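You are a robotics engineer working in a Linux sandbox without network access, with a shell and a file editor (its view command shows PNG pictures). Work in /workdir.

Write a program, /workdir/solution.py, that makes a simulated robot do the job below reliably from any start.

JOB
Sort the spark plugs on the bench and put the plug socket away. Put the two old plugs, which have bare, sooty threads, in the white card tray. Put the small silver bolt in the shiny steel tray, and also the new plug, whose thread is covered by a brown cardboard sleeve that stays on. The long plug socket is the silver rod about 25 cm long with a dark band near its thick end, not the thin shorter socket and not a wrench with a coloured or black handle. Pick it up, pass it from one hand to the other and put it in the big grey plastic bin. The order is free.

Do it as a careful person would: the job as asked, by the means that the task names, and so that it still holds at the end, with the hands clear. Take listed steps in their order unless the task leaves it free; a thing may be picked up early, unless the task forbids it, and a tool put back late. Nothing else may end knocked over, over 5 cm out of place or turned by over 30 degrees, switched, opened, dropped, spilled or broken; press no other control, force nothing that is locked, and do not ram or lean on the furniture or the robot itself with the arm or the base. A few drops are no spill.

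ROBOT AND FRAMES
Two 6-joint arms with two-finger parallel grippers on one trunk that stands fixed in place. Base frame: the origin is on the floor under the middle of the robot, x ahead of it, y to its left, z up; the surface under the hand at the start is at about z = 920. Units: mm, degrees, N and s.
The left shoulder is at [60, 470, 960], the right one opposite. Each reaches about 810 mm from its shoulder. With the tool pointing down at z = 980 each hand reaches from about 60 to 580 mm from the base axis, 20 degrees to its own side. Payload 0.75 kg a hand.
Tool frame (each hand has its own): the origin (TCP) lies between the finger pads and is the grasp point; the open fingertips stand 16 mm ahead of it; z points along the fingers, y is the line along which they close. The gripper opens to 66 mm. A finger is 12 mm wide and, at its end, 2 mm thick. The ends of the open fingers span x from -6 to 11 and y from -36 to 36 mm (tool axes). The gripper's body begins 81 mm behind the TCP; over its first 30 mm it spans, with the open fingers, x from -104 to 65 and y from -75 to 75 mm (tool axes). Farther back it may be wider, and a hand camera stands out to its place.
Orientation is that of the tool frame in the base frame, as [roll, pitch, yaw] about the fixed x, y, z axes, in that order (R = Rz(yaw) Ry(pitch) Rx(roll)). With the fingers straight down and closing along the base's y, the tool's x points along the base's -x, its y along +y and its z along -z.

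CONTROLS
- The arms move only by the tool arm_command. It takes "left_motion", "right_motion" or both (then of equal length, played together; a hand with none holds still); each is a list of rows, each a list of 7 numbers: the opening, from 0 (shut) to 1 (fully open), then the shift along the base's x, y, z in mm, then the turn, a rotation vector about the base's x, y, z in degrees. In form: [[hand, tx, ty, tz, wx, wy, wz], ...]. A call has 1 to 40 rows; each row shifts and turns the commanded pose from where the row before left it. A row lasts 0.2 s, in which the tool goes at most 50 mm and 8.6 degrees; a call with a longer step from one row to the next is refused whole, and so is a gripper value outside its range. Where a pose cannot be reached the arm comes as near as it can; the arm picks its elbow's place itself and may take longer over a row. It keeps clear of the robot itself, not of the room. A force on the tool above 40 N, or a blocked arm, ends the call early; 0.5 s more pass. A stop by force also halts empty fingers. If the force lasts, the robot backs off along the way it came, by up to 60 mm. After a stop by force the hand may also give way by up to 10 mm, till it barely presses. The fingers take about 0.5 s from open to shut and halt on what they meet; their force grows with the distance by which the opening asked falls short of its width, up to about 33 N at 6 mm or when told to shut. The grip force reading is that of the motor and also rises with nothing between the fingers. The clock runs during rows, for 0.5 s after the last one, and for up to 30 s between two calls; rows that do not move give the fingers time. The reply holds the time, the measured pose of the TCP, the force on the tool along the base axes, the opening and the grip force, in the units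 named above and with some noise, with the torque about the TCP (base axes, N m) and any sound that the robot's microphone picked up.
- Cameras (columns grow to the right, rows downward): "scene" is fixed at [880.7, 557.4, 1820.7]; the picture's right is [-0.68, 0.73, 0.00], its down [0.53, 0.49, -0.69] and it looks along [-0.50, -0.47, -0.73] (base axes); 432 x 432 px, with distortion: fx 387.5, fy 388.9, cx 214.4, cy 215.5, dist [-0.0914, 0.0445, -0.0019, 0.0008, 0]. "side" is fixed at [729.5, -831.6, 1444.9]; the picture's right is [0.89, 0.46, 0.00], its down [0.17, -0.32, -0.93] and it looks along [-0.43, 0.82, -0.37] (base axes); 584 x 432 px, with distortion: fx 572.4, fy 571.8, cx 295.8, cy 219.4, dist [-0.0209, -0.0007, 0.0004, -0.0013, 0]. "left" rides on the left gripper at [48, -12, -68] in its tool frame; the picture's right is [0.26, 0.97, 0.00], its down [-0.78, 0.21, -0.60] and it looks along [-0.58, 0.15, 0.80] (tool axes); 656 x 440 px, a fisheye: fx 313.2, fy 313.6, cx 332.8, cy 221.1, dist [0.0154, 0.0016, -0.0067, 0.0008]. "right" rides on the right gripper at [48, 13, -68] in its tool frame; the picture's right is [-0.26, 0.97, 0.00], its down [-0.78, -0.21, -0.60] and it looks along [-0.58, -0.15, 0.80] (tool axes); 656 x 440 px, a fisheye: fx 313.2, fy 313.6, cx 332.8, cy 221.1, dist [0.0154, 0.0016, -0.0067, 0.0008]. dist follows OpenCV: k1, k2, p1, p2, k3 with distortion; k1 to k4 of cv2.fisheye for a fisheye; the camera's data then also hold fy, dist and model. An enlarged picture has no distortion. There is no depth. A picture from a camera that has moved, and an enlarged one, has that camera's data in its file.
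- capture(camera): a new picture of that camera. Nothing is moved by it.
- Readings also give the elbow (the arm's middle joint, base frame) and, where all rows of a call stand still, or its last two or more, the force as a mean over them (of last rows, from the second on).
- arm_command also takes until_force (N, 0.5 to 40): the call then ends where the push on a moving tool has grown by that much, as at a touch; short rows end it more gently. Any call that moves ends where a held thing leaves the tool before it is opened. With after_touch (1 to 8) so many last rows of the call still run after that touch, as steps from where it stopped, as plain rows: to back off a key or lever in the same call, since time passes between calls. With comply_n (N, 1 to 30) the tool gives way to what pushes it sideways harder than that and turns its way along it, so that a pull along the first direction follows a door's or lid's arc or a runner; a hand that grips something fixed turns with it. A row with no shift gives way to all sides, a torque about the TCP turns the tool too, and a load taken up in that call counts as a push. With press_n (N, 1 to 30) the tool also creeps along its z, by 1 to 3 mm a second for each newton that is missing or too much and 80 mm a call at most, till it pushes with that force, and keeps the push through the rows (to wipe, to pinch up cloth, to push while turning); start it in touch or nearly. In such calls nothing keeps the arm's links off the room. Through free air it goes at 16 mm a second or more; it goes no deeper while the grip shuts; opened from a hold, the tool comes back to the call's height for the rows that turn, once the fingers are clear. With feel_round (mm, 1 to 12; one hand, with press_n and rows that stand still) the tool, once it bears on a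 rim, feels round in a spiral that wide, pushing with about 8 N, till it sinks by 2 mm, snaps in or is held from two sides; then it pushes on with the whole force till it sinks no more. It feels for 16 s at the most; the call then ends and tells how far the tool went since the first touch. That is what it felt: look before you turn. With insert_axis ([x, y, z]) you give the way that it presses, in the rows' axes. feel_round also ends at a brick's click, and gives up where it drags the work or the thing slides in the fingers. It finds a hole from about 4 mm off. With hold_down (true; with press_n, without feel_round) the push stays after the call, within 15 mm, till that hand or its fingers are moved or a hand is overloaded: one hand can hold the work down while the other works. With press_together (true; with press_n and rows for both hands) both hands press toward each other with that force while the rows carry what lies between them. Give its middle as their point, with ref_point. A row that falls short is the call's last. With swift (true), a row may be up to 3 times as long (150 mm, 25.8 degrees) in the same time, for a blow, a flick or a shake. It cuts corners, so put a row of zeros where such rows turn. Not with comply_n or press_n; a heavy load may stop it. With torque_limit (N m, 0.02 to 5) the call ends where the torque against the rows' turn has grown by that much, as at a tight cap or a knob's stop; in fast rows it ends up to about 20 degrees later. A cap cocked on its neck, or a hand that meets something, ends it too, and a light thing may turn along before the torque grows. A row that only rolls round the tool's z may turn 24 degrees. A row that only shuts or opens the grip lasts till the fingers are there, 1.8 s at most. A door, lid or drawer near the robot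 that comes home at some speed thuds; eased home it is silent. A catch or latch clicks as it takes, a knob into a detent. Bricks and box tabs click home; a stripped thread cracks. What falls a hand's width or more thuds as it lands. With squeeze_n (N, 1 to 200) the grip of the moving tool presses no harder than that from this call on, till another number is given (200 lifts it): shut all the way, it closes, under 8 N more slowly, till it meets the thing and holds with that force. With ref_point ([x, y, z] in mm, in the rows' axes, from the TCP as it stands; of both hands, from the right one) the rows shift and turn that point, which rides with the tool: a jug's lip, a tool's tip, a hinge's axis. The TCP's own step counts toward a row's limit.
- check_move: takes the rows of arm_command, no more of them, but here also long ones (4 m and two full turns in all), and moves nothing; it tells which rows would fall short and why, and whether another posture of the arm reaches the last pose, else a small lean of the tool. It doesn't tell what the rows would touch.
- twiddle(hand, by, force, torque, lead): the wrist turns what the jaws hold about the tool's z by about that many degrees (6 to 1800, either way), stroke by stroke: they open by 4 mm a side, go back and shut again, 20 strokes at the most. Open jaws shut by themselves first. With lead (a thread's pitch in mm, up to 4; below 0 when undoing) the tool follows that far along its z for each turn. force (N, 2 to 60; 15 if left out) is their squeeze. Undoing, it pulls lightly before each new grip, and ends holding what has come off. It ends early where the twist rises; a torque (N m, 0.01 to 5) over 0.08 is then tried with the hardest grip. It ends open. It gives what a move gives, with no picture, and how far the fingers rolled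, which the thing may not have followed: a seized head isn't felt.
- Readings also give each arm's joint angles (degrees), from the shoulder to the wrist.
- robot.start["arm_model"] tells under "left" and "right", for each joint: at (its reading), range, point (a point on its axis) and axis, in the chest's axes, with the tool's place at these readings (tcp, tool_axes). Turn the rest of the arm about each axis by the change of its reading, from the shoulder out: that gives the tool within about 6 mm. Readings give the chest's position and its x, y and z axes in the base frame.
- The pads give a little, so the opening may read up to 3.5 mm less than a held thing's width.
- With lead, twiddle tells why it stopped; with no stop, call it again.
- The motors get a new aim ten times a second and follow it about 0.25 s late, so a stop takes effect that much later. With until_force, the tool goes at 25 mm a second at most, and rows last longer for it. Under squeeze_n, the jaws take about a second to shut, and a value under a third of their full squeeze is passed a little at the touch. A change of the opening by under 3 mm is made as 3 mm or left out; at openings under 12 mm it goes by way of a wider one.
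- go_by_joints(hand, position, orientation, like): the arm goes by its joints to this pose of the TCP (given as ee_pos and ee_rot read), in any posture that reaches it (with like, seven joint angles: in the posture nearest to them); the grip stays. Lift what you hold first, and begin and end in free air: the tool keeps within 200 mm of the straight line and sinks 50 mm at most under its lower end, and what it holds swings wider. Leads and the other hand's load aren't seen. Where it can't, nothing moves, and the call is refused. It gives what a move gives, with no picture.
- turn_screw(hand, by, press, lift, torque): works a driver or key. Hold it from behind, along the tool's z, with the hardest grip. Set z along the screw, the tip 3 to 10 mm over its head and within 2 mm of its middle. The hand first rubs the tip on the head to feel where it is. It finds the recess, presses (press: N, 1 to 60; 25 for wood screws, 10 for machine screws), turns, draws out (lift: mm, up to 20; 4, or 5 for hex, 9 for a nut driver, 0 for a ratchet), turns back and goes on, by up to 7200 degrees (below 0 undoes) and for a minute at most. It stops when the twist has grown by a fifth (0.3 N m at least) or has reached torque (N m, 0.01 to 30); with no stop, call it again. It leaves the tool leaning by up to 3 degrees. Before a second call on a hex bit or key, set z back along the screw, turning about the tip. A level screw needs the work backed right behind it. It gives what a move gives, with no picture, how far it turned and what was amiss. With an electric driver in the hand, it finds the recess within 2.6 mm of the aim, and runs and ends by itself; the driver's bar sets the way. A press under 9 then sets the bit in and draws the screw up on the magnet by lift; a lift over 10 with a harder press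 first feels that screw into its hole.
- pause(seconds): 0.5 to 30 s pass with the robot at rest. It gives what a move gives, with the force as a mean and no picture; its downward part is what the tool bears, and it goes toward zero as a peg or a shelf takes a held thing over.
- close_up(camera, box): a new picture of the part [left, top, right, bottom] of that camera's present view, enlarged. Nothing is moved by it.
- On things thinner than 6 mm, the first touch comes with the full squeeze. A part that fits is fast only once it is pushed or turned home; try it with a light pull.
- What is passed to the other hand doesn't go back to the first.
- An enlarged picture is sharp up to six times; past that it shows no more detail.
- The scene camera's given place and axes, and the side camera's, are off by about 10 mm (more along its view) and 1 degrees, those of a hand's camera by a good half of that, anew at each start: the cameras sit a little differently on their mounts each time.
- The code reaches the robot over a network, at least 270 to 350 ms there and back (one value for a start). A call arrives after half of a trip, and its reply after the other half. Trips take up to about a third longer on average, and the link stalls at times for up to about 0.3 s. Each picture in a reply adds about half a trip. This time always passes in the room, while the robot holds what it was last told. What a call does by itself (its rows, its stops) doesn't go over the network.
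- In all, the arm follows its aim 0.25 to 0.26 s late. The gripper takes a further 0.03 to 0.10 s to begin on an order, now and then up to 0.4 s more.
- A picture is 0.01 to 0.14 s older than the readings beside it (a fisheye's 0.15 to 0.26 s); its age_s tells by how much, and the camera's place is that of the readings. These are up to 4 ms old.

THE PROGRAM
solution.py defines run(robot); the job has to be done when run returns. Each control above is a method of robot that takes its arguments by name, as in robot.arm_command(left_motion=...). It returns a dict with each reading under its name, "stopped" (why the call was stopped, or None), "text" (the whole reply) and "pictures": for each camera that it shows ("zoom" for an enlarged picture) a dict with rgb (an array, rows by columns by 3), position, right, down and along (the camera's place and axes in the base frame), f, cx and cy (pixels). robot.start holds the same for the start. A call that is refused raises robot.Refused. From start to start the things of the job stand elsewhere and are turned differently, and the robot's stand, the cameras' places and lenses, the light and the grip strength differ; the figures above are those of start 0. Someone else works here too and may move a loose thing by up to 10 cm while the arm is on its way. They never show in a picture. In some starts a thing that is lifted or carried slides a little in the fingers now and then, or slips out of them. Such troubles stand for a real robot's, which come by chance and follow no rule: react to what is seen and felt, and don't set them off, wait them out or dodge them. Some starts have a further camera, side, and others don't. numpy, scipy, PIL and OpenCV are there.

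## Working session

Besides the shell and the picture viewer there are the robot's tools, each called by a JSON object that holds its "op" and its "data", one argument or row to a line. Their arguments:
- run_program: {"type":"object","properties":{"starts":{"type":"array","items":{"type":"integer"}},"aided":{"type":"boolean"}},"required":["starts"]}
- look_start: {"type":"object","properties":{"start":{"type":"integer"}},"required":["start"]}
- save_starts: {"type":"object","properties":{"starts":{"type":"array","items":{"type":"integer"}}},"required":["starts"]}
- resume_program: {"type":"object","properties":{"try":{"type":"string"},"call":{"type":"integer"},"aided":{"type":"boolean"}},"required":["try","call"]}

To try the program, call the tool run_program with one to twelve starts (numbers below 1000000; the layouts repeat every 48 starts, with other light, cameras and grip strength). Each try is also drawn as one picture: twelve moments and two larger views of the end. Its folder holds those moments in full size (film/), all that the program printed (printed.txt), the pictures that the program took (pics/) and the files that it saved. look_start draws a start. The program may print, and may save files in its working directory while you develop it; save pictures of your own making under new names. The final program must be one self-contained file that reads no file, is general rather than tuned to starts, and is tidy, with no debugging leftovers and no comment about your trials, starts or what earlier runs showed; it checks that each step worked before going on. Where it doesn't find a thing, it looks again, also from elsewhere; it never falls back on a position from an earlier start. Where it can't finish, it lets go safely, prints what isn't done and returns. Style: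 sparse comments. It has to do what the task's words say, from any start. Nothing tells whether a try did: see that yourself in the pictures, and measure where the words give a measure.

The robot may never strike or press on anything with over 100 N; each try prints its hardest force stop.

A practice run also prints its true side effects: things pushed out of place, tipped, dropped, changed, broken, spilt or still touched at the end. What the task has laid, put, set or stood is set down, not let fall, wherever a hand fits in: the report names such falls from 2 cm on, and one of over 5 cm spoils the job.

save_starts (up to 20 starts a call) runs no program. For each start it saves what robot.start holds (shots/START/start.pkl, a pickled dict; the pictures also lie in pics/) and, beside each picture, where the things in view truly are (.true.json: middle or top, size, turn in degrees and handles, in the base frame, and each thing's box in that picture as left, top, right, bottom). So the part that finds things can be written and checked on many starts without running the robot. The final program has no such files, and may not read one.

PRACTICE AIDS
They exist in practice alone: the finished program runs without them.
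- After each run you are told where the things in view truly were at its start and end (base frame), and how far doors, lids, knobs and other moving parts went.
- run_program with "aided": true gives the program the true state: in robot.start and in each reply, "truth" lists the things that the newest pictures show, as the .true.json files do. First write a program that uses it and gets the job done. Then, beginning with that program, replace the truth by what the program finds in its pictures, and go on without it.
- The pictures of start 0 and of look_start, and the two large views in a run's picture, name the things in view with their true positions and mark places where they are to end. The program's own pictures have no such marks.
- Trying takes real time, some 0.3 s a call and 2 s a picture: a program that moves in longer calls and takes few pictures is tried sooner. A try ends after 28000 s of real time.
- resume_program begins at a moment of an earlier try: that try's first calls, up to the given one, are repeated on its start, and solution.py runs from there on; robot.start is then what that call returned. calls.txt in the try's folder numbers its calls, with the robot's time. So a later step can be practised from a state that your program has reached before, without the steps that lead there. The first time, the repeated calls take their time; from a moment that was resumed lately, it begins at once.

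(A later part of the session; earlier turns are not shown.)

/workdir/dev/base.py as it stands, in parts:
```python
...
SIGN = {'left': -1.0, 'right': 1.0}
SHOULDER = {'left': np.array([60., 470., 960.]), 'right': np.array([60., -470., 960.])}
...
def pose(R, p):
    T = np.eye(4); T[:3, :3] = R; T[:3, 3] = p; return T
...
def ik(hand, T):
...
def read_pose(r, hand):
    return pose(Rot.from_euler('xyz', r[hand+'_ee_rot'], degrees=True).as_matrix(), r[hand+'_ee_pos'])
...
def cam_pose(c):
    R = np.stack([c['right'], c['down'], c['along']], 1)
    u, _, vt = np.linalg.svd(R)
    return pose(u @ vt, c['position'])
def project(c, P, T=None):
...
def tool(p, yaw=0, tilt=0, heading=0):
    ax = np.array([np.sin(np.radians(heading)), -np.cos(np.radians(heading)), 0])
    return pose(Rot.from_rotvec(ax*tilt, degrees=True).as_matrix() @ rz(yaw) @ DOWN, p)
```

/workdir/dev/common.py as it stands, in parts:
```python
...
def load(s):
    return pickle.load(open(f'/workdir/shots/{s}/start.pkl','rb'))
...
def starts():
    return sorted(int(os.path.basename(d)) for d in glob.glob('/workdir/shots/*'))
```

{"op": "run_program", "data": {
  "starts": [2]
}}

```text
start 2: the program crashed; ended at 23 s after 16 calls; force stops 0; side effects: none; picture: runs/005_start2/film.png
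truly, at the start (base frame, mm): old number 1 spark plug middle [465.0, 1.0, 927.0], turned -90.0 degrees; white card tray middle [629.0, -33.0, 935.0], turned -79.0 degrees; old number 2 spark plug middle [485.0, -69.0, 927.0], turned -90.0 degrees; coil bolt middle [515.0, 84.0, 925.0], turned -90.0 degrees; steel parts tray middle [647.0, 305.0, 932.0], turned -102.0 degrees; new spark plug middle [465.0, 152.0, 927.0], turned -87.0 degrees; long spark plug socket middle [529.0, 325.0, 929.0], turned 0.0 degrees; parts bin middle [550.0, -220.0, 982.0], turned -90.0 degrees; cardboard plug sleeve middle [497.0, 151.0, 929.0], turned -87.0 degrees
truly, at the end (base frame, mm): old number 1 spark plug middle [465.0, 1.0, 927.0], turned -90.0 degrees; white card tray middle [629.0, -33.0, 935.0], turned -79.0 degrees; old number 2 spark plug middle [485.0, -69.0, 927.0], turned -90.0 degrees; coil bolt middle [515.0, 84.0, 925.0], turned -90.0 degrees; steel parts tray middle [647.0, 305.0, 932.0], turned -102.0 degrees; new spark plug middle [465.0, 152.0, 927.0], turned -87.0 degrees; long spark plug socket middle [529.0, 325.0, 929.0], turned 0.0 degrees; parts bin middle [550.0, -220.0, 982.0], turned -90.0 degrees; cardboard plug sleeve middle [497.0, 151.0, 929.0], turned -87.0 degrees
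1 66.0 0.1; 0.75 50.0 0.0; 0.5 33.0 0.0; 0.35 23.1 0.1; 0.25 16.0 0.1; 0.15 9.9 0.1; 0 0.0 22.6; Traceback (most recent call last):
  File "<frozen runpy>", line 203, in _run_module_as_main
  File "<frozen runpy>", line 88, in _run_code
  File "solution.py", line 82, in run
    log['views'].append((r, robot.close_up(camera='side', box=[int(u[0]-130), max(0, int(u[1]-96)), int(u[0]+130), int(u[1]+96)])['pictures']['zoom']))
                            ~~~~~~~~~~~~~~^^^^^^^^^^^^^^^^^^^^^^^^^^^^^^^^^^^^^^^^^^^^^^^^^^^^^^^^^^^^^^^^^^^^^^^^^^^^^^^^^^^^^^^
           ~~~~~~~~~~~~^^
Refused: 589 is not a number from 0 to 584
```

```bash
cd /workdir/dev; sed -i 's/box=\[int(u\[0\]-130), max(0, int(u\[1\]-96)), int(u\[0\]+130), int(u\[1\]+96)\]/box=[int(u[0]-125), max(0, int(u[1]-96)), min(584, int(u[0]+125)), int(u[1]+96)]/' collect2.py; cat base.py collect2.py > ../solution.py
```

```text
(no output)
```

{"op": "run_program", "data": {
  "starts": [2],
  "aided": true
}}

```text
start 2: the program ran to its end; ended at 56 s after 33 calls; force stops 0; side effects: none; picture: runs/006_start2/film.png
truly, at the start (base frame, mm): old number 1 spark plug middle [465.0, 1.0, 927.0], turned -90.0 degrees; white card tray middle [629.0, -33.0, 935.0], turned -79.0 degrees; old number 2 spark plug middle [485.0, -69.0, 927.0], turned -90.0 degrees; coil bolt middle [515.0, 84.0, 925.0], turned -90.0 degrees; steel parts tray middle [647.0, 305.0, 932.0], turned -102.0 degrees; new spark plug middle [465.0, 152.0, 927.0], turned -87.0 degrees; long spark plug socket middle [529.0, 325.0, 929.0], turned 0.0 degrees; parts bin middle [550.0, -220.0, 982.0], turned -90.0 degrees; cardboard plug sleeve middle [497.0, 151.0, 929.0], turned -87.0 degrees
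truly, at the end (base frame, mm): old number 1 spark plug middle [465.0, 1.0, 927.0], turned -90.0 degrees; white card tray middle [629.0, -33.0, 935.0], turned -79.0 degrees; old number 2 spark plug middle [485.0, -69.0, 927.0], turned -90.0 degrees; coil bolt middle [515.0, 84.0, 925.0], turned -90.0 degrees; steel parts tray middle [647.0, 305.0, 932.0], turned -102.0 degrees; new spark plug middle [465.0, 152.0, 927.0], turned -87.0 degrees; long spark plug socket middle [529.0, 325.0, 929.0], turned 0.0 degrees; parts bin middle [550.0, -220.0, 982.0], turned -90.0 degrees
1 66.0 0.1; 0.75 50.0 0.1; 0.5 33.0 0.2; 0.35 23.1 0.0; 0.25 16.0 0.1; 0.15 9.9 0.0; 0 0.0 22.7;
```

```bash
cd /workdir/dev; cat > t2.py <<'E'
from base import *; import pickle
L=pickle.load(open('../runs/006_start2/log.pkl','rb'))
out=[]
for k,(ax,sg) in zip((0,2,3,4),((1,1),(0,1),(0,1),(0,1))):
    r,c=L['views'][k]; T=read_pose(r,'left')
    print(np.round((c['position']-T[:3,3])@T[:3,:3]))
    a,z=np.meshgrid(np.arange(-130,130,.6),np.arange(-270,40,.5))
    P=np.zeros(a.shape+(3,));P[...,ax]=a;P[...,2]=z
    U=project(c,P@T[:3,:3].T+T[:3,3]).astype(np.float32)
    im=cv2.remap(c['rgb'],U[...,0],U[...,1],cv2.INTER_LINEAR)
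    im=(255*(im/255.)**.55).astype(np.uint8)
    g=im.copy()
    for v in range(-120,130,20): cv2.line(g,(int((v+130)/.6),0),(int((v+130)/.6),620),(255,0,0) if v==0 else (255,255,0))
    for v in range(-260,40,20): cv2.line(g,(0,int((v+270)*2)),(500,int((v+270)*2)),(255,0,0) if v==0 else (255,255,0))
    out.append(cv2.addWeighted(im,.7,g,.3,0))
F=np.hstack([L['fing'][i][1]['rgb'] for i in (0,4,6)])
F=(255*(F/255.)**.7).astype(np.uint8)
A=np.hstack(out); F=cv2.resize(F,(A.shape[1],int(440*A.shape[1]/F.shape[1])))
cv2.imwrite('m.png',np.vstack([A,F])[...,::-1])
E
python3 t2.py
```

```text
[-751.   13. -218.]
[ -21. -753. -215.]
[ -19. -753. -214.]
[ 576. -481. -222.]
```

View /workdir/dev/m.png

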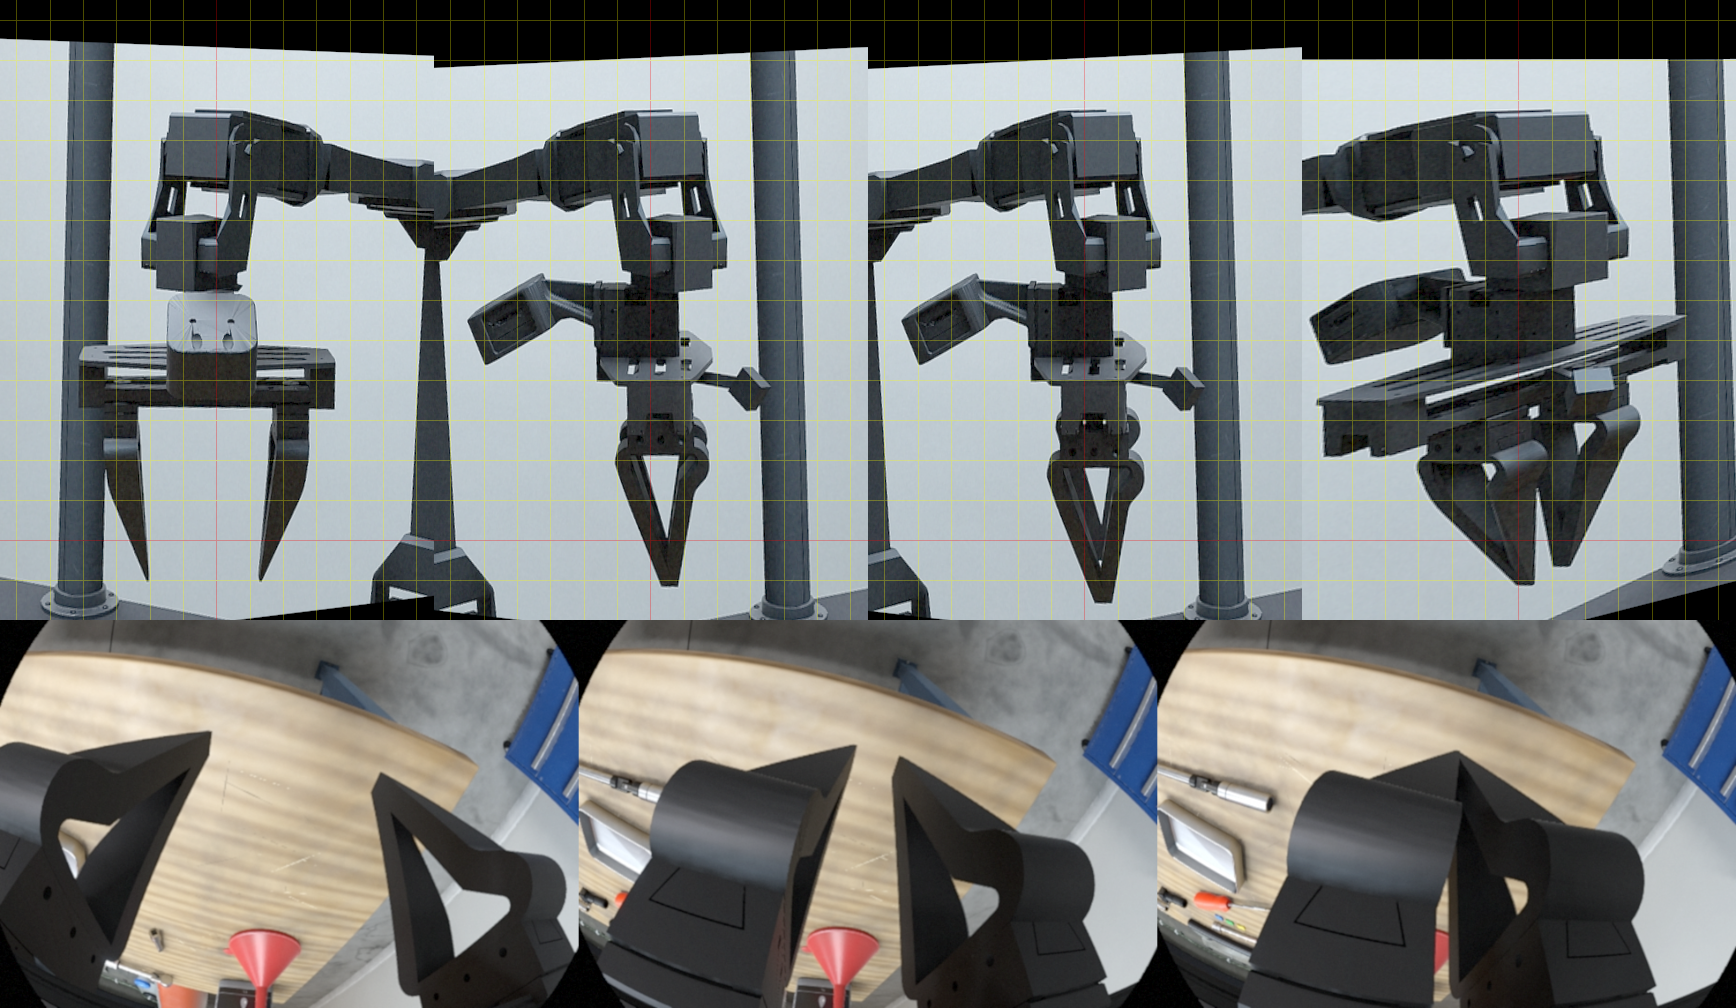

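```bash
cd /workdir/dev; cat > t3.py <<'E'
from base import *; from common import *
from scipy.optimize import least_squares
from scipy.ndimage import map_coordinates
np.set_printoptions(suppress=True,linewidth=200,precision=2)
def rv(x): return Rot.from_rotvec(x,degrees=True).as_matrix()
X0={}
for h in SIGN:
    A=np.array([np.linalg.inv(read_pose(load(s),h))@cam_pose(load(s)['pictures'][h]) for s in starts()])
    X0[h]=pose(Rot.from_matrix(A[:,:3,:3]).mean().as_matrix(),A[:,:3,3].mean(0)); print(h,X0[h][:3].round(4).tolist(),A[:,:3,3].std(0))
print(set((load(s)['pictures']['left']['f'],load(s)['pictures']['left']['rgb'].shape) for s in starts()))
def edges(p):
    E=[]
    for s in (1,-1):
        far=np.array([p[0],s*33,16]);near=np.array([p[1],s*33,16]);no=np.array([p[1],s*p[2],16])
        E.append((far,np.array([p[3],s*p[4],-25]),s,np.linspace(.08,.9,10)))
        E.append((near,far,s,np.linspace(.25,.75,4)))
        E.append((np.array([p[5],s*p[6],-12]),no,s,np.linspace(.1,.9,8)))
    return E
def pts(c,X,p):
    U=[];N=[]
    for a,b,s,t in edges(p):
        P=a+t[:,None]*(b-a);u=project(c,P,X);d=project(c,P+(b-a)*.01,X)-u;d/=np.linalg.norm(d,axis=1,keepdims=True)
        U.append(u);N.append(np.stack([-d[:,1],d[:,0]],1)*s)
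    return np.concatenate(U),np.concatenate(N)
p=np.array([-2.5,7.5,35,-22,34,15,47.])
D=[]
for s in starts():
    for h in SIGN:
        c=load(s)['pictures'][h];D.append(dict(c=c,h=h,s=s,L=cv2.GaussianBlur(c['rgb'].mean(-1).astype(np.float32),(0,0),1.),t=np.zeros(6)))
def samp(L,U): return map_coordinates(L,[U[...,1],U[...,0]],order=1,mode='nearest')
def XX(d,t=None):
    t=d['t'] if t is None else t
    return pose(rv(t[3:])@X0[d['h']][:3,:3],X0[d['h']][:3,3]+t[:3])
rng=np.random.default_rng(0)
for d in D:
    best=-1e9
    for tz in np.arange(-9,10,3.):
        U,N=pts(d['c'],XX(d,np.r_[0,0,tz,0,0,0]),p)
        for tx in np.arange(-12,13,1.5):
            U1,_=pts(d['c'],XX(d,np.r_[tx,0,tz,0,0,0]),p);U2,_=pts(d['c'],XX(d,np.r_[tx,1,tz,0,0,0]),p)
            ty=np.arange(-12,13,1.)[:,None,None];V=U1+ty*(U2-U1)
            sc=np.clip(np.log(samp(d['L'],V+4*N)+10)-np.log(samp(d['L'],V-4*N)+10),-1,1).mean(1)
            if sc.max()>best:best=sc.max();d['t']=np.r_[tx,ty[sc.argmax(),0,0],tz,0,0,0]
    d['sc']=best
print(np.array([d['sc'] for d in D]))
for it in range(3):
    for d in D:
        U,N=pts(d['c'],XX(d),p);k=np.arange(-7,7.1,.25)
        pr=samp(d['L'],U[:,None]+k[:,None]*N[:,None]);g=np.gradient(pr,axis=1)
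        i=g.argmax(1);d['U']=U+k[i][:,None]*N;d['N']=N;d['w']=(g.max(1)>2)&(pr[np.arange(len(i)),np.maximum(i-12,0)]<70)
    def r1(d,t,p): return np.r_[((pts(d['c'],XX(d,t),p)[0]-d['U'])*d['N']).sum(1)*d['w'],t/[4,4,4,.4,.4,.4]*1.5]
    from scipy.sparse import lil_matrix
    n=len(r1(D[0],D[0]['t'],p));S=lil_matrix((n*len(D),7+6*len(D)));S[:,:7]=1
    for i in range(len(D)):S[i*n:i*n+n,7+6*i:13+6*i]=1
    o=least_squares(lambda x:np.concatenate([r1(d,x[7+6*i:13+6*i],x[:7]) for i,d in enumerate(D)]),np.r_[p,np.concatenate([d['t'] for d in D])],jac_sparsity=S,loss='soft_l1',max_nfev=15)
    p=o.x[:7]
    for i,d in enumerate(D):d['t']=o.x[7+6*i:13+6*i]
    T=np.array([d['t'] for d in D]);print(p,np.sqrt((o.fun.reshape(len(D),-1)[:,:-6]**2).mean()),T[::2].mean(0),T[1::2].mean(0),T.std(0))
print(D[4]['t'],D[5]['t'],D[0]['t'],D[1]['t'],D[16]['t'],D[17]['t'])
out=[]
for d in D[:6]:
    im=d['c']['rgb'].copy()
    for u in pts(d['c'],XX(d),p)[0]:cv2.circle(im,tuple(np.rint(u).astype(int)),1,(0,255,0),-1)
    out.append(im[100:380,100:560])
cv2.imwrite('m.png',np.vstack([np.hstack(out[:3]),np.hstack(out[3:])])[...,::-1])
E
time python3 t3.py
```

```text
left [[0.256, -0.7756, -0.577, 47.7236], [0.9667, 0.2054, 0.1529, -12.4785], [-0.0, -0.5969, 0.8023, -68.4294]] [0.87 0.88 0.42]
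right [[-0.2559, -0.7757, -0.5768, 47.4088], [0.9667, -0.2055, -0.1526, 12.4944], [-0.0001, -0.5967, 0.8025, -67.7713]] [0.6  0.58 0.33]
{(313.2, (440, 656, 3))}
[0.63 0.61 0.65 0.66 0.61 0.63 0.63 0.62 0.59 0.6  0.57 0.59 0.63 0.45 0.63 0.69 0.66 0.59 0.65 0.63 0.66 0.65 0.68 0.64 0.72 0.7  0.64 0.61 0.54 0.66 0.67 0.68 0.68 0.58 0.5  0.53 0.64 0.64 0.64
 0.67 0.64 0.64 0.68 0.43 0.65 0.61 0.62 0.66 0.57 0.64 0.66 0.64 0.56 0.66 0.64 0.65 0.65 0.65 0.66 0.65 0.65 0.66 0.71 0.59 0.62 0.55 0.54 0.56 0.66 0.65 0.52 0.65 0.67 0.61 0.63 0.63 0.64 0.63
 0.68 0.43]
[ -1.49   7.89  35.12 -16.13  37.57  13.49  47.16] 0.8230256641174332 [ 0.05  0.18 -0.42 -0.03  0.01 -0.02] [-0.43  0.36  0.95  0.   -0.01  0.  ] [4.27 3.44 5.76 0.15 0.08 0.26]
[ -1.99   7.85  34.99 -16.35  36.85  13.49  47.11] 0.32196858315863447 [ 0.21  0.05 -1.56 -0.05  0.01 -0.04] [-0.65  0.14  0.73 -0.03 -0.02  0.05] [4.14 3.28 6.46 0.22 0.1  0.41]
[ -1.94   7.87  35.   -16.41  36.91  13.53  47.11] 0.3461750450514492 [ 0.25  0.04 -1.54 -0.06  0.01 -0.05] [-0.65  0.08  0.77 -0.04 -0.01  0.05] [4.12 3.3  6.48 0.22 0.13 0.4 ]
[-1.34  0.07 -9.52 -0.08  0.05  0.2 ] [-3.77  4.94  4.34 -0.03 -0.01  0.33] [ 4.71  1.23 -0.06  0.31 -0.01 -0.44] [-2.27  2.45  0.57 -0.16  0.04  0.16] [ 2.23 -3.54 -4.91 -0.08 -0.02  0.21] [-2.98  3.56  5.8   0.    0.19 -0.18]
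real	0m18.973s
user	0m18.779s
sys	0m0.332s
```

View /workdir/dev/m.png

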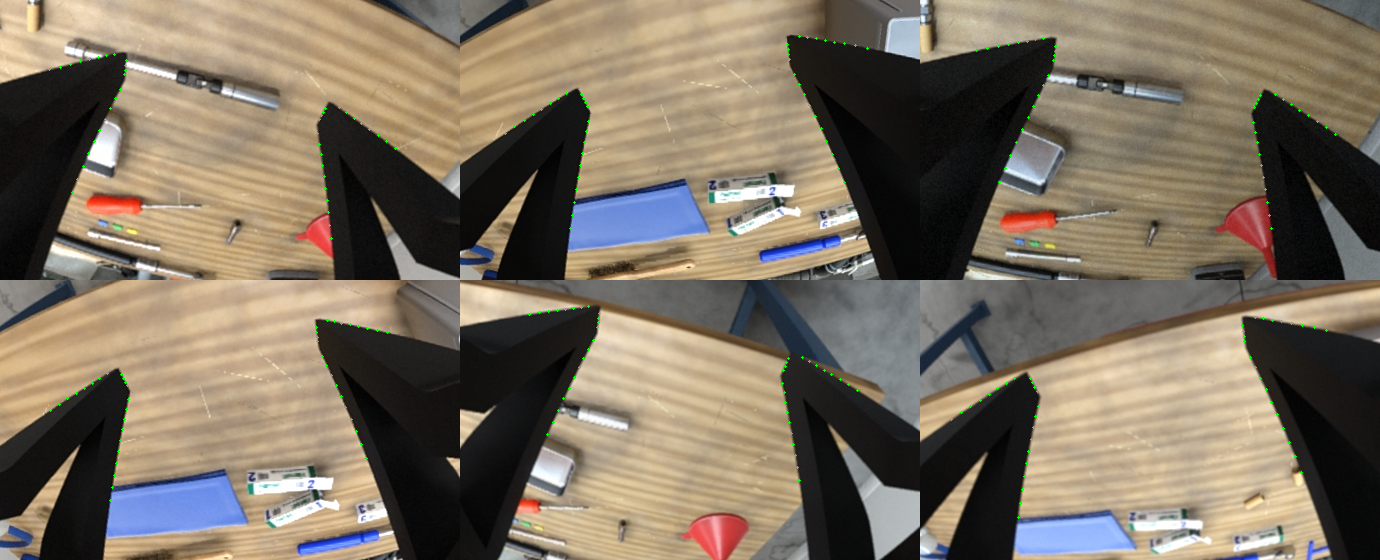

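```bash
cd /workdir/dev; cat > collect3.py <<'E'

import pickle
def run(robot):
    st = robot.start
    log = {'start': st, 'tiles': [], 'moves': [], 'steps': []}
    cmd = {h: read_pose(st, h) for h in SIGN}
    def move(h, T, g=1.0, step=35, rest=2):
        d = T[:3, 3] - cmd[h][:3, 3]
        w = Rot.from_matrix(T[:3, :3] @ cmd[h][:3, :3].T).as_rotvec(degrees=True)
        n = int(max(1, np.ceil(np.linalg.norm(d)/step), np.ceil(np.linalg.norm(w)/7)))
        rows = [[g, *(d/n), *(w/n)]]*n + [[g, 0, 0, 0, 0, 0, 0]]*rest
        r = robot.arm_command(**{h+'_motion': [[float(v) for v in x] for x in rows]})
        cmd[h] = T; r.pop('truth', None)
        return r
    for h in SIGN:
        move(h, tool([200, -470*SIGN[h], 1200]))
    c = st['pictures']['scene']
    G = np.stack(np.meshgrid(np.arange(270, 800, 20.), np.arange(-720, 720, 20.), [920.]), -1).reshape(-1, 3)
    U = project(c, G)
    for v in range(0, 432, 108):
        for u in range(0, 432, 108):
            if ((U[:, 0] > u) & (U[:, 0] < u+108) & (U[:, 1] > v) & (U[:, 1] < v+108)).sum() > 3:
                log['tiles'].append(robot.close_up(camera='scene', box=[max(u-3, 0), max(v-3, 0), min(u+111, 432), min(v+111, 432)])['pictures']['zoom'])
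    TT = {t['name']: np.array(t['centre']) for t in st['truth']}
    def shot(h, T):
        if ik(h, T) is None: return
        r = move(h, T)
        p = robot.capture(camera=h)
        log['moves'].append(dict(hand=h, cmd=T, r=r, pic=p['pictures'][h], truth=p['truth']))
    def near(h, p, z, yaw=0):
        hd = np.degrees(np.arctan2(p[1]-SHOULDER[h][1], p[0]-60))
        for tl in range(0, 50, 5):
            T = tool([p[0]-20, p[1], z], yaw, tl, hd); T[:3, 3] -= 0.7*tl*np.array([np.cos(np.radians(hd)), np.sin(np.radians(hd)), 0])
            q = ik(h, T)
            if q is not None and q[2] > 35: return shot(h, T)
    shot('right', tool([330, -330, 1200], 20))
    near('right', TT['parts bin'], 1160, 40)
    near('right', TT['old number 2 spark plug'], 1140)
    move('right', tool([200, -470, 1200]))
    shot('left', tool([330, 300, 1150], -20))
    near('left', TT['long spark plug socket'], 1040, 60)
    near('left', TT['steel parts tray'], 1020, -20)
    near('left', TT['new spark plug'], 1000)
    near('left', TT['coil bolt'], 1000, -20)
    near('left', TT['white card tray'], 1060, -40)
    move('left', tool([350, 400, 1100]))
    rng = np.random.default_rng(int(abs(c['position'][0])))
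    T = tool([[420, 250, 1030], [500, 430, 1030], [520, 200, 1030], [330, 400, 1030]][rng.integers(4)], rng.uniform(-30, 30), rng.uniform(15, 35), -30)
    for k in range(16):
        if k: 
            T = T.copy(); T[:3, 3] += rng.normal(size=3)*rng.choice([2, 4, 9])
        r = move('left', T, rest=int(rng.integers(0, 3)))
        log['steps'].append((T, r))
    log['steps'].append((T, robot.pause(seconds=3)))
    pickle.dump(log, open('log.pkl', 'wb'))
E
cat base.py collect3.py > ../solution.py
```

```text
(no output)
```

{"op": "run_program", "data": {
  "starts": [1,5,9,10,12,18,21,22,25,30],
  "aided": true
}}

```text
start 1: the program ran to its end; ended at 71 s after 48 calls; force stops 0; side effects: none; picture: runs/007_start1/film.png
truly, at the start (base frame, mm): old number 1 spark plug middle [365.0, 101.0, 927.0], turned -90.0 degrees; white card tray middle [504.0, 68.0, 935.0], turned 92.0 degrees; old number 2 spark plug middle [385.0, 31.0, 927.0], turned -90.0 degrees; coil bolt middle [415.0, 184.0, 925.0], turned -90.0 degrees; steel parts tray middle [545.0, 344.0, 932.0], turned 71.0 degrees; new spark plug middle [365.0, 252.0, 927.0], turned -87.0 degrees; long spark plug socket middle [429.0, 425.0, 929.0], turned 0.0 degrees; parts bin middle [389.0, -165.0, 982.0], turned -157.0 degrees; cardboard plug sleeve middle [397.0, 251.0, 929.0], turned -87.0 degrees; number 2 plug box middle [610.0, -470.0, 932.0], turned 80.0 degrees; end flap middle [621.0, -408.0, 947.0], turned to 100.0 degrees (shut 0.0, open 170.0); cardboard plug sleeve middle [614.0, -304.0, 927.0], turned -150.0 degrees; end flap middle [669.0, -403.0, 953.0], turned to 130.0 degrees (shut 0.0, open 170.0); cardboard plug sleeve middle [573.0, -230.0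, 927.0], turned -80.0 degrees
truly, at the end (base frame, mm): old number 1 spark plug middle [365.0, 101.0, 927.0], turned -90.0 degrees; white card tray middle [504.0, 68.0, 935.0], turned 92.0 degrees; old number 2 spark plug middle [385.0, 31.0, 927.0], turned -90.0 degrees; coil bolt middle [415.0, 184.0, 925.0], turned -90.0 degrees; steel parts tray middle [545.0, 344.0, 932.0], turned 71.0 degrees; new spark plug middle [365.0, 252.0, 927.0], turned -87.0 degrees; long spark plug socket middle [429.0, 425.0, 929.0], turned 0.0 degrees; parts bin middle [389.0, -165.0, 982.0], turned -157.0 degrees; cardboard plug sleeve middle [397.0, 251.0, 929.0], turned -87.0 degrees; ignition coil middle [807.0, 189.0, 932.0], turned -82.0 degrees; red screwdriver middle [685.0, 415.0, 933.0], turned -31.0 degrees; spare blue fuse middle [797.0, 340.0, 922.0], turned -90.0 degrees; spare green fuse middle [797.0, 370.0, 922.0], turned -90.0 degrees; spare yellow fuse middle [797.0, 400.0, 922.0], turned -90.0 degrees; thin bolt socket middle [833.0, 385.0, 928.0], turned 1.0 degrees; cardboard plug sleeve middle [573.0, -230.0, 927.0], turned -80.0 degrees
truly, parts that move: end flap turns from 0 (shut) to 170 (open) degrees: 100 at the start, 100 to 100 on the way, 100 at the end; end flap turns from 0 (shut) to 170 (open) degrees: 130 at the start, 130 to 130 on the way, 130 at the end

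start 5: the program ran to its end; ended at 68 s after 48 calls; force stops 0; side effects: none; picture: runs/007_start5/film.png
truly, at the start (base frame, mm): old number 1 spark plug middle [315.0, 151.0, 927.0], turned -90.0 degrees; white card tray middle [479.0, 105.0, 935.0], turned -112.0 degrees; old number 2 spark plug middle [335.0, 81.0, 927.0], turned -90.0 degrees; coil bolt middle [365.0, 234.0, 925.0], turned -90.0 degrees; steel parts tray middle [500.0, 386.0, 932.0], turned -103.0 degrees; new spark plug middle [315.0, 302.0, 927.0], turned -87.0 degrees; long spark plug socket middle [379.0, 475.0, 929.0], turned 0.0 degrees; parts bin middle [346.0, -138.0, 982.0], turned 56.0 degrees; cardboard plug sleeve middle [347.0, 301.0, 929.0], turned -87.0 degrees; number 2 plug box middle [560.0, -420.0, 932.0], turned 80.0 degrees; end flap middle [571.0, -358.0, 947.0], turned to 100.0 degrees (shut 0.0, open 170.0); end flap middle [619.0, -353.0, 953.0], turned to 130.0 degrees (shut 0.0, open 170.0); blue rag middle [595.0, -635.0, 926.0], its own corners [[523.0, -777.0, 923.0], [528.0, -776.0, 929.0], [530.0, -495.0, 929.0], [526.0, -496.0, 923.0]], 53% lying open; cardboard plug sleeve middle [564.0, -254.0, 927.0], turned -150.0 degrees; number 1 plug box middle [640.0, -410.0, 932.0], turned 110.0 degrees; cardboard plug sleeve middle [523.0, -180.0, 927.0], turned -80.0 degrees
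truly, at the end (base frame, mm): old number 1 spark plug middle [315.0, 151.0, 927.0], turned -90.0 degrees; white card tray middle [479.0, 105.0, 935.0], turned -112.0 degrees; old number 2 spark plug middle [335.0, 81.0, 927.0], turned -90.0 degrees; coil bolt middle [365.0, 234.0, 925.0], turned -90.0 degrees; steel parts tray middle [500.0, 386.0, 932.0], turned -103.0 degrees; new spark plug middle [315.0, 302.0, 927.0], turned -87.0 degrees; long spark plug socket middle [379.0, 475.0, 929.0], turned 0.0 degrees; parts bin middle [346.0, -138.0, 982.0], turned 56.0 degrees; cardboard plug sleeve middle [347.0, 301.0, 929.0], turned -87.0 degrees; ignition coil middle [757.0, 239.0, 932.0], turned -82.0 degrees; red screwdriver middle [635.0, 465.0, 933.0], turned -31.0 degrees; spare blue fuse middle [747.0, 390.0, 922.0], turned -90.0 degrees; spare green fuse middle [747.0, 420.0, 922.0], turned -90.0 degrees; spare yellow fuse middle [747.0, 450.0, 922.0], turned -90.0 degrees; cardboard plug sleeve middle [523.0, -180.0, 927.0], turned -80.0 degrees; thin bolt socket middle [783.0, 435.0, 928.0], turned 1.0 degrees
truly, parts that move: end flap turns from 0 (shut) to 170 (open) degrees: 100 at the start, 100 to 100 on the way, 100 at the end; end flap turns from 0 (shut) to 170 (open) degrees: 130 at the start, 130 to 130 on the way, 130 at the end

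start 9: the program ran to its end; ended at 69 s after 49 calls; force stops 0; side effects: none; picture: runs/007_start9/film.png
truly, at the start (base frame, mm): old number 1 spark plug middle [365.0, 151.0, 927.0], turned -90.0 degrees; white card tray middle [544.0, 169.0, 935.0], turned 145.0 degrees; old number 2 spark plug middle [385.0, 81.0, 927.0], turned -90.0 degrees; coil bolt middle [415.0, 234.0, 925.0], turned -90.0 degrees; steel parts tray middle [540.0, 370.0, 932.0], turned -90.0 degrees; new spark plug middle [365.0, 302.0, 927.0], turned -87.0 degrees; long spark plug socket middle [429.0, 475.0, 929.0], turned 0.0 degrees; parts bin middle [405.0, -138.0, 982.0], turned 70.0 degrees; cardboard plug sleeve middle [397.0, 301.0, 929.0], turned -87.0 degrees; number 2 plug box middle [610.0, -420.0, 932.0], turned 80.0 degrees; end flap middle [621.0, -358.0, 947.0], turned to 100.0 degrees (shut 0.0, open 170.0); end flap middle [669.0, -353.0, 953.0], turned to 130.0 degrees (shut 0.0, open 170.0); cardboard plug sleeve middle [614.0, -254.0, 927.0], turned -150.0 degrees; blue rag middle [645.0, -635.0, 926.0], its own corners [[573.0, -777.0, 923.0], [578.0, -776.0, 929.0], [580.0, -495.0, 929.0], [576.0, -496.0, 923.0]], 53% lying open
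truly, at the end (base frame, mm): old number 1 spark plug middle [365.0, 151.0, 927.0], turned -90.0 degrees; white card tray middle [544.0, 169.0, 935.0], turned 145.0 degrees; old number 2 spark plug middle [385.0, 81.0, 927.0], turned -90.0 degrees; coil bolt middle [415.0, 234.0, 925.0], turned -90.0 degrees; steel parts tray middle [540.0, 370.0, 932.0], turned -90.0 degrees; new spark plug middle [365.0, 302.0, 927.0], turned -87.0 degrees; long spark plug socket middle [429.0, 475.0, 929.0], turned 0.0 degrees; parts bin middle [405.0, -138.0, 982.0], turned 70.0 degrees; cardboard plug sleeve middle [397.0, 301.0, 929.0], turned -87.0 degrees; red screwdriver middle [685.0, 465.0, 933.0], turned -31.0 degrees; short extension bar middle [715.0, 629.0, 928.0], turned -90.0 degrees
truly, parts that move: end flap turns from 0 (shut) to 170 (open) degrees: 100 at the start, 100 to 100 on the way, 100 at the end; end flap turns from 0 (shut) to 170 (open) degrees: 130 at the start, 130 to 130 on the way, 130 at the end

start 10: the program ran to its end; ended at 67 s after 50 calls; force stops 0; side effects: none; picture: runs/007_start10/film.png
truly, at the start (base frame, mm): old number 1 spark plug middle [365.0, 101.0, 927.0], turned -90.0 degrees; white card tray middle [524.0, 141.0, 935.0], turned 70.0 degrees; old number 2 spark plug middle [385.0, 31.0, 927.0], turned -90.0 degrees; coil bolt middle [415.0, 184.0, 925.0], turned -90.0 degrees; steel parts tray middle [541.0, 349.0, 932.0], turned -5.0 degrees; new spark plug middle [365.0, 252.0, 927.0], turned -87.0 degrees; long spark plug socket middle [429.0, 425.0, 929.0], turned 0.0 degrees; parts bin middle [400.0, -82.0, 982.0], turned 84.0 degrees; cardboard plug sleeve middle [397.0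, 251.0, 929.0], turned -87.0 degrees; number 2 plug box middle [610.0, -470.0, 932.0], turned 80.0 degrees; end flap middle [621.0, -408.0, 947.0], turned to 100.0 degrees (shut 0.0, open 170.0); cardboard plug sleeve middle [614.0, -304.0, 927.0], turned -150.0 degrees; end flap middle [669.0, -403.0, 953.0], turned to 130.0 degrees (shut 0.0, open 170.0); cardboard plug sleeve middle [573.0, -230.0, 927.0], turned -80.0 degrees
truly, at the end (base frame, mm): old number 1 spark plug middle [365.0, 101.0, 927.0], turned -90.0 degrees; white card tray middle [524.0, 141.0, 935.0], turned 70.0 degrees; old number 2 spark plug middle [385.0, 31.0, 927.0], turned -90.0 degrees; coil bolt middle [415.0, 184.0, 925.0], turned -90.0 degrees; steel parts tray middle [541.0, 349.0, 932.0], turned -5.0 degrees; new spark plug middle [365.0, 252.0, 927.0], turned -87.0 degrees; long spark plug socket middle [429.0, 425.0, 929.0], turned 0.0 degrees; parts bin middle [400.0, -82.0, 982.0], turned 84.0 degrees; cardboard plug sleeve middle [397.0, 251.0, 929.0], turned -87.0 degrees; red screwdriver middle [685.0, 415.0, 933.0], turned -31.0 degrees; spare blue fuse middle [797.0, 340.0, 922.0], turned -90.0 degrees; ignition coil middle [807.0, 189.0, 932.0], turned -82.0 degrees; spare green fuse middle [797.0, 370.0, 922.0], turned -90.0 degrees; spare yellow fuse middle [797.0, 400.0, 922.0], turned -90.0 degrees
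truly, parts that move: end flap turns from 0 (shut) to 170 (open) degrees: 100 at the start, 100 to 100 on the way, 100 at the end; end flap turns from 0 (shut) to 170 (open) degrees: 130 at the start, 130 to 130 on the way, 130 at the end; end flap turns from 0 (shut) to 170 (open) degrees: 100 at the start, 100 to 100 on the way, 100 at the end

start 12: the program ran to its end; ended at 68 s after 49 calls; force stops 0; side effects: none; picture: runs/007_start12/film.png
truly, at the start (base frame, mm): old number 1 spark plug middle [465.0, 1.0, 927.0], turned -90.0 degrees; white card tray middle [632.0, 18.0, 935.0], turned -6.0 degrees; old number 2 spark plug middle [485.0, -69.0, 927.0], turned -90.0 degrees; coil bolt middle [515.0, 84.0, 925.0], turned -90.0 degrees; steel parts tray middle [652.0, 277.0, 932.0], turned -88.0 degrees; new spark plug middle [465.0, 152.0, 927.0], turned -87.0 degrees; long spark plug socket middle [529.0, 325.0, 929.0], turned 0.0 degrees; parts bin middle [503.0, -348.0, 982.0], turned -20.0 degrees; cardboard plug sleeve middle [497.0, 151.0, 929.0], turned -87.0 degrees
truly, at the end (base frame, mm): old number 1 spark plug middle [465.0, 1.0, 927.0], turned -90.0 degrees; white card tray middle [632.0, 18.0, 935.0], turned -6.0 degrees; old number 2 spark plug middle [485.0, -69.0, 927.0], turned -90.0 degrees; coil bolt middle [515.0, 84.0, 925.0], turned -90.0 degrees; steel parts tray middle [652.0, 277.0, 932.0], turned -88.0 degrees; new spark plug middle [465.0, 152.0, 927.0], turned -87.0 degrees; long spark plug socket middle [529.0, 325.0, 929.0], turned 0.0 degrees; parts bin middle [503.0, -348.0, 982.0], turned -20.0 degrees; cardboard plug sleeve middle [497.0, 151.0, 929.0], turned -87.0 degrees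; short extension bar middle [815.0, 479.0, 928.0], turned -90.0 degrees; funnel middle [760.0, 650.0, 982.0], turned -50.0 degrees; red screwdriver middle [785.0, 315.0, 933.0], turned -31.0 degrees; spare yellow fuse middle [897.0, 300.0, 922.0], turned -90.0 degrees; spare green fuse middle [897.0, 270.0, 922.0], turned -90.0 degrees
truly, parts that move: end flap turns from 0 (shut) to 170 (open) degrees: 100 at the start, 100 to 100 on the way, 100 at the end; end flap turns from 0 (shut) to 170 (open) degrees: 130 at the start, 130 to 130 on the way, 130 at the end; end flap turns from 0 (shut) to 170 (open) degrees: 0 at the start, 0 to 0 on the way, 0 at the end

start 18: the program ran to its end; ended at 69 s after 49 calls; force stops 0; side effects: none; picture: runs/007_start18/film.png
truly, at the start (base frame, mm): old number 1 spark plug middle [365.0, 101.0, 927.0], turned -90.0 degrees; white card tray middle [526.0, 151.0, 935.0], turned -174.0 degrees; old number 2 spark plug middle [385.0, 31.0, 927.0], turned -90.0 degrees; coil bolt middle [415.0, 184.0, 925.0], turned -90.0 degrees; steel parts tray middle [556.0, 414.0, 932.0], turned 100.0 degrees; new spark plug middle [365.0, 252.0, 927.0], turned -87.0 degrees; long spark plug socket middle [429.0, 425.0, 929.0], turned 0.0 degrees; parts bin middle [359.0, -131.0, 982.0], turned 2.0 degrees; cardboard plug sleeve middle [397.0, 251.0, 929.0], turned -87.0 degrees; number 2 plug box middle [610.0, -470.0, 932.0], turned 80.0 degrees; end flap middle [621.0, -408.0, 947.0], turned to 100.0 degrees (shut 0.0, open 170.0); cardboard plug sleeve middle [614.0, -304.0, 927.0], turned -150.0 degrees; end flap middle [669.0, -403.0, 953.0], turned to 130.0 degrees (shut 0.0, open 170.0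); cardboard plug sleeve middle [573.0, -230.0, 927.0], turned -80.0 degrees
truly, at the end (base frame, mm): old number 1 spark plug middle [365.0, 101.0, 927.0], turned -90.0 degrees; white card tray middle [526.0, 151.0, 935.0], turned -174.0 degrees; old number 2 spark plug middle [385.0, 31.0, 927.0], turned -90.0 degrees; coil bolt middle [415.0, 184.0, 925.0], turned -90.0 degrees; steel parts tray middle [556.0, 414.0, 932.0], turned 100.0 degrees; new spark plug middle [365.0, 252.0, 927.0], turned -87.0 degrees; long spark plug socket middle [429.0, 425.0, 929.0], turned 0.0 degrees; parts bin middle [359.0, -131.0, 982.0], turned 2.0 degrees; cardboard plug sleeve middle [397.0, 251.0, 929.0], turned -87.0 degrees; red screwdriver middle [685.0, 415.0, 933.0], turned -31.0 degrees; ignition coil middle [807.0, 189.0, 932.0], turned -82.0 degrees; spare blue fuse middle [797.0, 340.0, 922.0], turned -90.0 degrees; spare green fuse middle [797.0, 370.0, 922.0], turned -90.0 degrees
truly, parts that move: end flap turns from 0 (shut) to 170 (open) degrees: 100 at the start, 100 to 100 on the way, 100 at the end; end flap turns from 0 (shut) to 170 (open) degrees: 130 at the start, 130 to 130 on the way, 130 at the end; end flap turns from 0 (shut) to 170 (open) degrees: 100 at the start, 100 to 100 on the way, 100 at the end

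start 21: the program ran to its end; ended at 68 s after 50 calls; force stops 0; side effects: none; picture: runs/007_start21/film.png
truly, at the start (base frame, mm): old number 1 spark plug middle [365.0, 51.0, 927.0], turned -90.0 degrees; white card tray middle [533.0, 61.0, 935.0], turned 33.0 degrees; old number 2 spark plug middle [385.0, -19.0, 927.0], turned -90.0 degrees; coil bolt middle [415.0, 134.0, 925.0], turned -90.0 degrees; steel parts tray middle [548.0, 371.0, 932.0], turned -73.0 degrees; new spark plug middle [365.0, 202.0, 927.0], turned -87.0 degrees; long spark plug socket middle [429.0, 375.0, 929.0], turned 0.0 degrees; parts bin middle [400.0, -234.0, 982.0], turned -87.0 degrees; cardboard plug sleeve middle [397.0, 201.0, 929.0], turned -87.0 degrees; end flap middle [621.0, -458.0, 947.0], turned to 100.0 degrees (shut 0.0, open 170.0); number 2 plug box middle [610.0, -520.0, 932.0], turned 80.0 degrees; cardboard plug sleeve middle [573.0, -280.0, 927.0], turned -80.0 degrees; cardboard plug sleeve middle [614.0, -354.0, 927.0], turned -150.0 degrees; end flap middle [669.0, -453.0, 953.0], turned to 130.0 degrees (shut 0.0, open 170.0)
truly, at the end (base frame, mm): old number 1 spark plug middle [365.0, 51.0, 927.0], turned -90.0 degrees; white card tray middle [533.0, 61.0, 935.0], turned 33.0 degrees; old number 2 spark plug middle [385.0, -19.0, 927.0], turned -90.0 degrees; coil bolt middle [415.0, 134.0, 925.0], turned -90.0 degrees; steel parts tray middle [534.0, 448.0, 932.0], turned -73.0 degrees; new spark plug middle [365.0, 202.0, 927.0], turned -87.0 degrees; long spark plug socket middle [429.0, 375.0, 929.0], turned 0.0 degrees; parts bin middle [400.0, -234.0, 982.0], turned -87.0 degrees; red screwdriver middle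 [685.0, 365.0, 933.0], turned -31.0 degrees; cardboard plug sleeve middle [397.0, 201.0, 929.0], turned -87.0 degrees; spare blue fuse middle [797.0, 290.0, 922.0], turned -90.0 degrees; spare green fuse middle [797.0, 320.0, 922.0], turned -90.0 degrees; spare yellow fuse middle [797.0, 350.0, 922.0], turned -90.0 degrees; ignition coil middle [807.0, 139.0, 932.0], turned -82.0 degrees; thin bolt socket middle [833.0, 335.0, 928.0], turned 1.0 degrees; short extension bar middle [715.0, 529.0, 928.0], turned -90.0 degrees
truly, parts that move: end flap turns from 0 (shut) to 170 (open) degrees: 100 at the start, 100 to 100 on the way, 100 at the end; end flap turns from 0 (shut) to 170 (open) degrees: 130 at the start, 130 to 130 on the way, 130 at the end

start 22: the program ran to its end; ended at 68 s after 45 calls; force stops 0; side effects: none; picture: runs/007_start22/film.png
truly, at the start (base frame, mm): old number 1 spark plug middle [465.0, 1.0, 927.0], turned -90.0 degrees; white card tray middle [650.0, -21.0, 935.0], turned 175.0 degrees; old number 2 spark plug middle [485.0, -69.0, 927.0], turned -90.0 degrees; coil bolt middle [515.0, 84.0, 925.0], turned -90.0 degrees; steel parts tray middle [635.0, 254.0, 932.0], turned -175.0 degrees; new spark plug middle [465.0, 152.0, 927.0], turned -87.0 degrees; long spark plug socket middle [529.0, 325.0, 929.0], turned 0.0 degrees; parts bin middle [506.0, -258.0, 982.0], turned 175.0 degrees; cardboard plug sleeve middle [497.0, 151.0, 929.0], turned -87.0 degrees
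truly, at the end (base frame, mm): old number 1 spark plug middle [465.0, 1.0, 927.0], turned -90.0 degrees; white card tray middle [650.0, -21.0, 935.0], turned 175.0 degrees; old number 2 spark plug middle [485.0, -69.0, 927.0], turned -90.0 degrees; coil bolt middle [515.0, 84.0, 925.0], turned -90.0 degrees; steel parts tray middle [635.0, 254.0, 932.0], turned -175.0 degrees; new spark plug middle [465.0, 152.0, 927.0], turned -87.0 degrees; long spark plug socket middle [529.0, 325.0, 929.0], turned 0.0 degrees; parts bin middle [506.0, -258.0, 982.0], turned 175.0 degrees; cardboard plug sleeve middle [497.0, 151.0, 929.0], turned -87.0 degrees; short extension bar middle [815.0, 479.0, 928.0], turned -90.0 degrees; red screwdriver middle [785.0, 315.0, 933.0], turned -31.0 degrees; funnel middle [760.0, 650.0, 982.0], turned -50.0 degrees; spare yellow fuse middle [897.0, 300.0, 922.0], turned -90.0 degrees; spare green fuse middle [897.0, 270.0, 922.0], turned -90.0 degrees; spare blue fuse middle [897.0, 240.0, 922.0], turned -90.0 degrees
truly, parts that move: end flap turns from 0 (shut) to 170 (open) degrees: 100 at the start, 100 to 100 on the way, 100 at the end; end flap turns from 0 (shut) to 170 (open) degrees: 100 at the start, 100 to 100 on the way, 100 at the end; end flap turns from 0 (shut) to 170 (open) degrees: 130 at the start, 130 to 130 on the way, 130 at the end

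start 25: the program ran to its end; ended at 72 s after 51 calls; force stops 0; side effects: none; picture: runs/007_start25/film.png
truly, at the start (base frame, mm): old number 1 spark plug middle [365.0, 101.0, 927.0], turned -90.0 degrees; white card tray middle [554.0, 91.0, 935.0], turned -72.0 degrees; old number 2 spark plug middle [385.0, 31.0, 927.0], turned -90.0 degrees; coil bolt middle [415.0, 184.0, 925.0], turned -90.0 degrees; steel parts tray middle [529.0, 268.0, 932.0], turned -81.0 degrees; new spark plug middle [365.0, 252.0, 927.0], turned -87.0 degrees; long spark plug socket middle [429.0, 425.0, 929.0], turned 0.0 degrees; parts bin middle [407.0, -132.0, 982.0], turned 107.0 degrees; cardboard plug sleeve middle [397.0, 251.0, 929.0], turned -87.0 degrees; number 2 plug box middle [610.0, -470.0, 932.0], turned 80.0 degrees; end flap middle [621.0, -408.0, 947.0], turned to 100.0 degrees (shut 0.0, open 170.0); cardboard plug sleeve middle [614.0, -304.0, 927.0], turned -150.0 degrees; end flap middle [669.0, -403.0, 953.0], turned to 130.0 degrees (shut 0.0, open 170.0); cardboard plug sleeve middle [573.0, -230.0, 927.0], turned -80.0 degrees
truly, at the end (base frame, mm): old number 1 spark plug middle [365.0, 101.0, 927.0], turned -90.0 degrees; white card tray middle [554.0, 91.0, 935.0], turned -72.0 degrees; old number 2 spark plug middle [385.0, 31.0, 927.0], turned -90.0 degrees; coil bolt middle [415.0, 184.0, 925.0], turned -90.0 degrees; steel parts tray middle [529.0, 268.0, 932.0], turned -81.0 degrees; new spark plug middle [365.0, 252.0, 927.0], turned -87.0 degrees; long spark plug socket middle [429.0, 425.0, 929.0], turned 0.0 degrees; parts bin middle [407.0, -132.0, 982.0], turned 107.0 degrees; cardboard plug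 sleeve middle [397.0, 251.0, 929.0], turned -87.0 degrees; red screwdriver middle [685.0, 415.0, 933.0], turned -31.0 degrees; short extension bar middle [715.0, 579.0, 928.0], turned -90.0 degrees
truly, parts that move: end flap turns from 0 (shut) to 170 (open) degrees: 100 at the start, 100 to 100 on the way, 100 at the end; end flap turns from 0 (shut) to 170 (open) degrees: 130 at the start, 130 to 130 on the way, 130 at the end

start 30: the program ran to its end; ended at 66 s after 45 calls; force stops 0; side effects: none; picture: runs/007_start30/film.png
truly, at the start (base frame, mm): old number 1 spark plug middle [365.0, -299.0, 927.0], turned -90.0 degrees; white card tray middle [526.0, -282.0, 935.0], turned 58.0 degrees; old number 2 spark plug middle [385.0, -369.0, 927.0], turned -90.0 degrees; coil bolt middle [415.0, -216.0, 925.0], turned -90.0 degrees; steel parts tray middle [553.0, -15.0, 932.0], turned -82.0 degrees; new spark plug middle [365.0, -148.0, 927.0], turned -87.0 degrees; long spark plug socket middle [429.0, 25.0, 929.0], turned 0.0 degrees; parts bin middle [385.0, -598.0, 982.0], turned 19.0 degrees; cardboard plug sleeve middle [397.0, -149.0, 929.0], turned -87.0 degrees; funnel middle [660.0, 350.0, 982.0], turned -50.0 degrees
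truly, at the end (base frame, mm): old number 1 spark plug middle [365.0, -299.0, 927.0], turned -90.0 degrees; white card tray middle [526.0, -282.0, 935.0], turned 58.0 degrees; old number 2 spark plug middle [385.0, -369.0, 927.0], turned -90.0 degrees; coil bolt middle [415.0, -216.0, 925.0], turned -90.0 degrees; steel parts tray middle [553.0, -15.0, 932.0], turned -82.0 degrees; new spark plug middle [365.0, -148.0, 927.0], turned -87.0 degrees; long spark plug socket middle [429.0, 25.0, 929.0], turned 0.0 degrees; parts bin middle [385.0, -598.0, 982.0], turned 19.0 degrees; funnel middle [660.0, 350.0, 982.0], turned -50.0 degrees; short extension bar middle [715.0, 179.0, 928.0], turned -90.0 degrees
truly, parts that move: end flap turns from 0 (shut) to 170 (open) degrees: 100 at the start, 100 to 100 on the way, 100 at the end; end flap turns from 0 (shut) to 170 (open) degrees: 130 at the start, 130 to 130 on the way, 130 at the end
```

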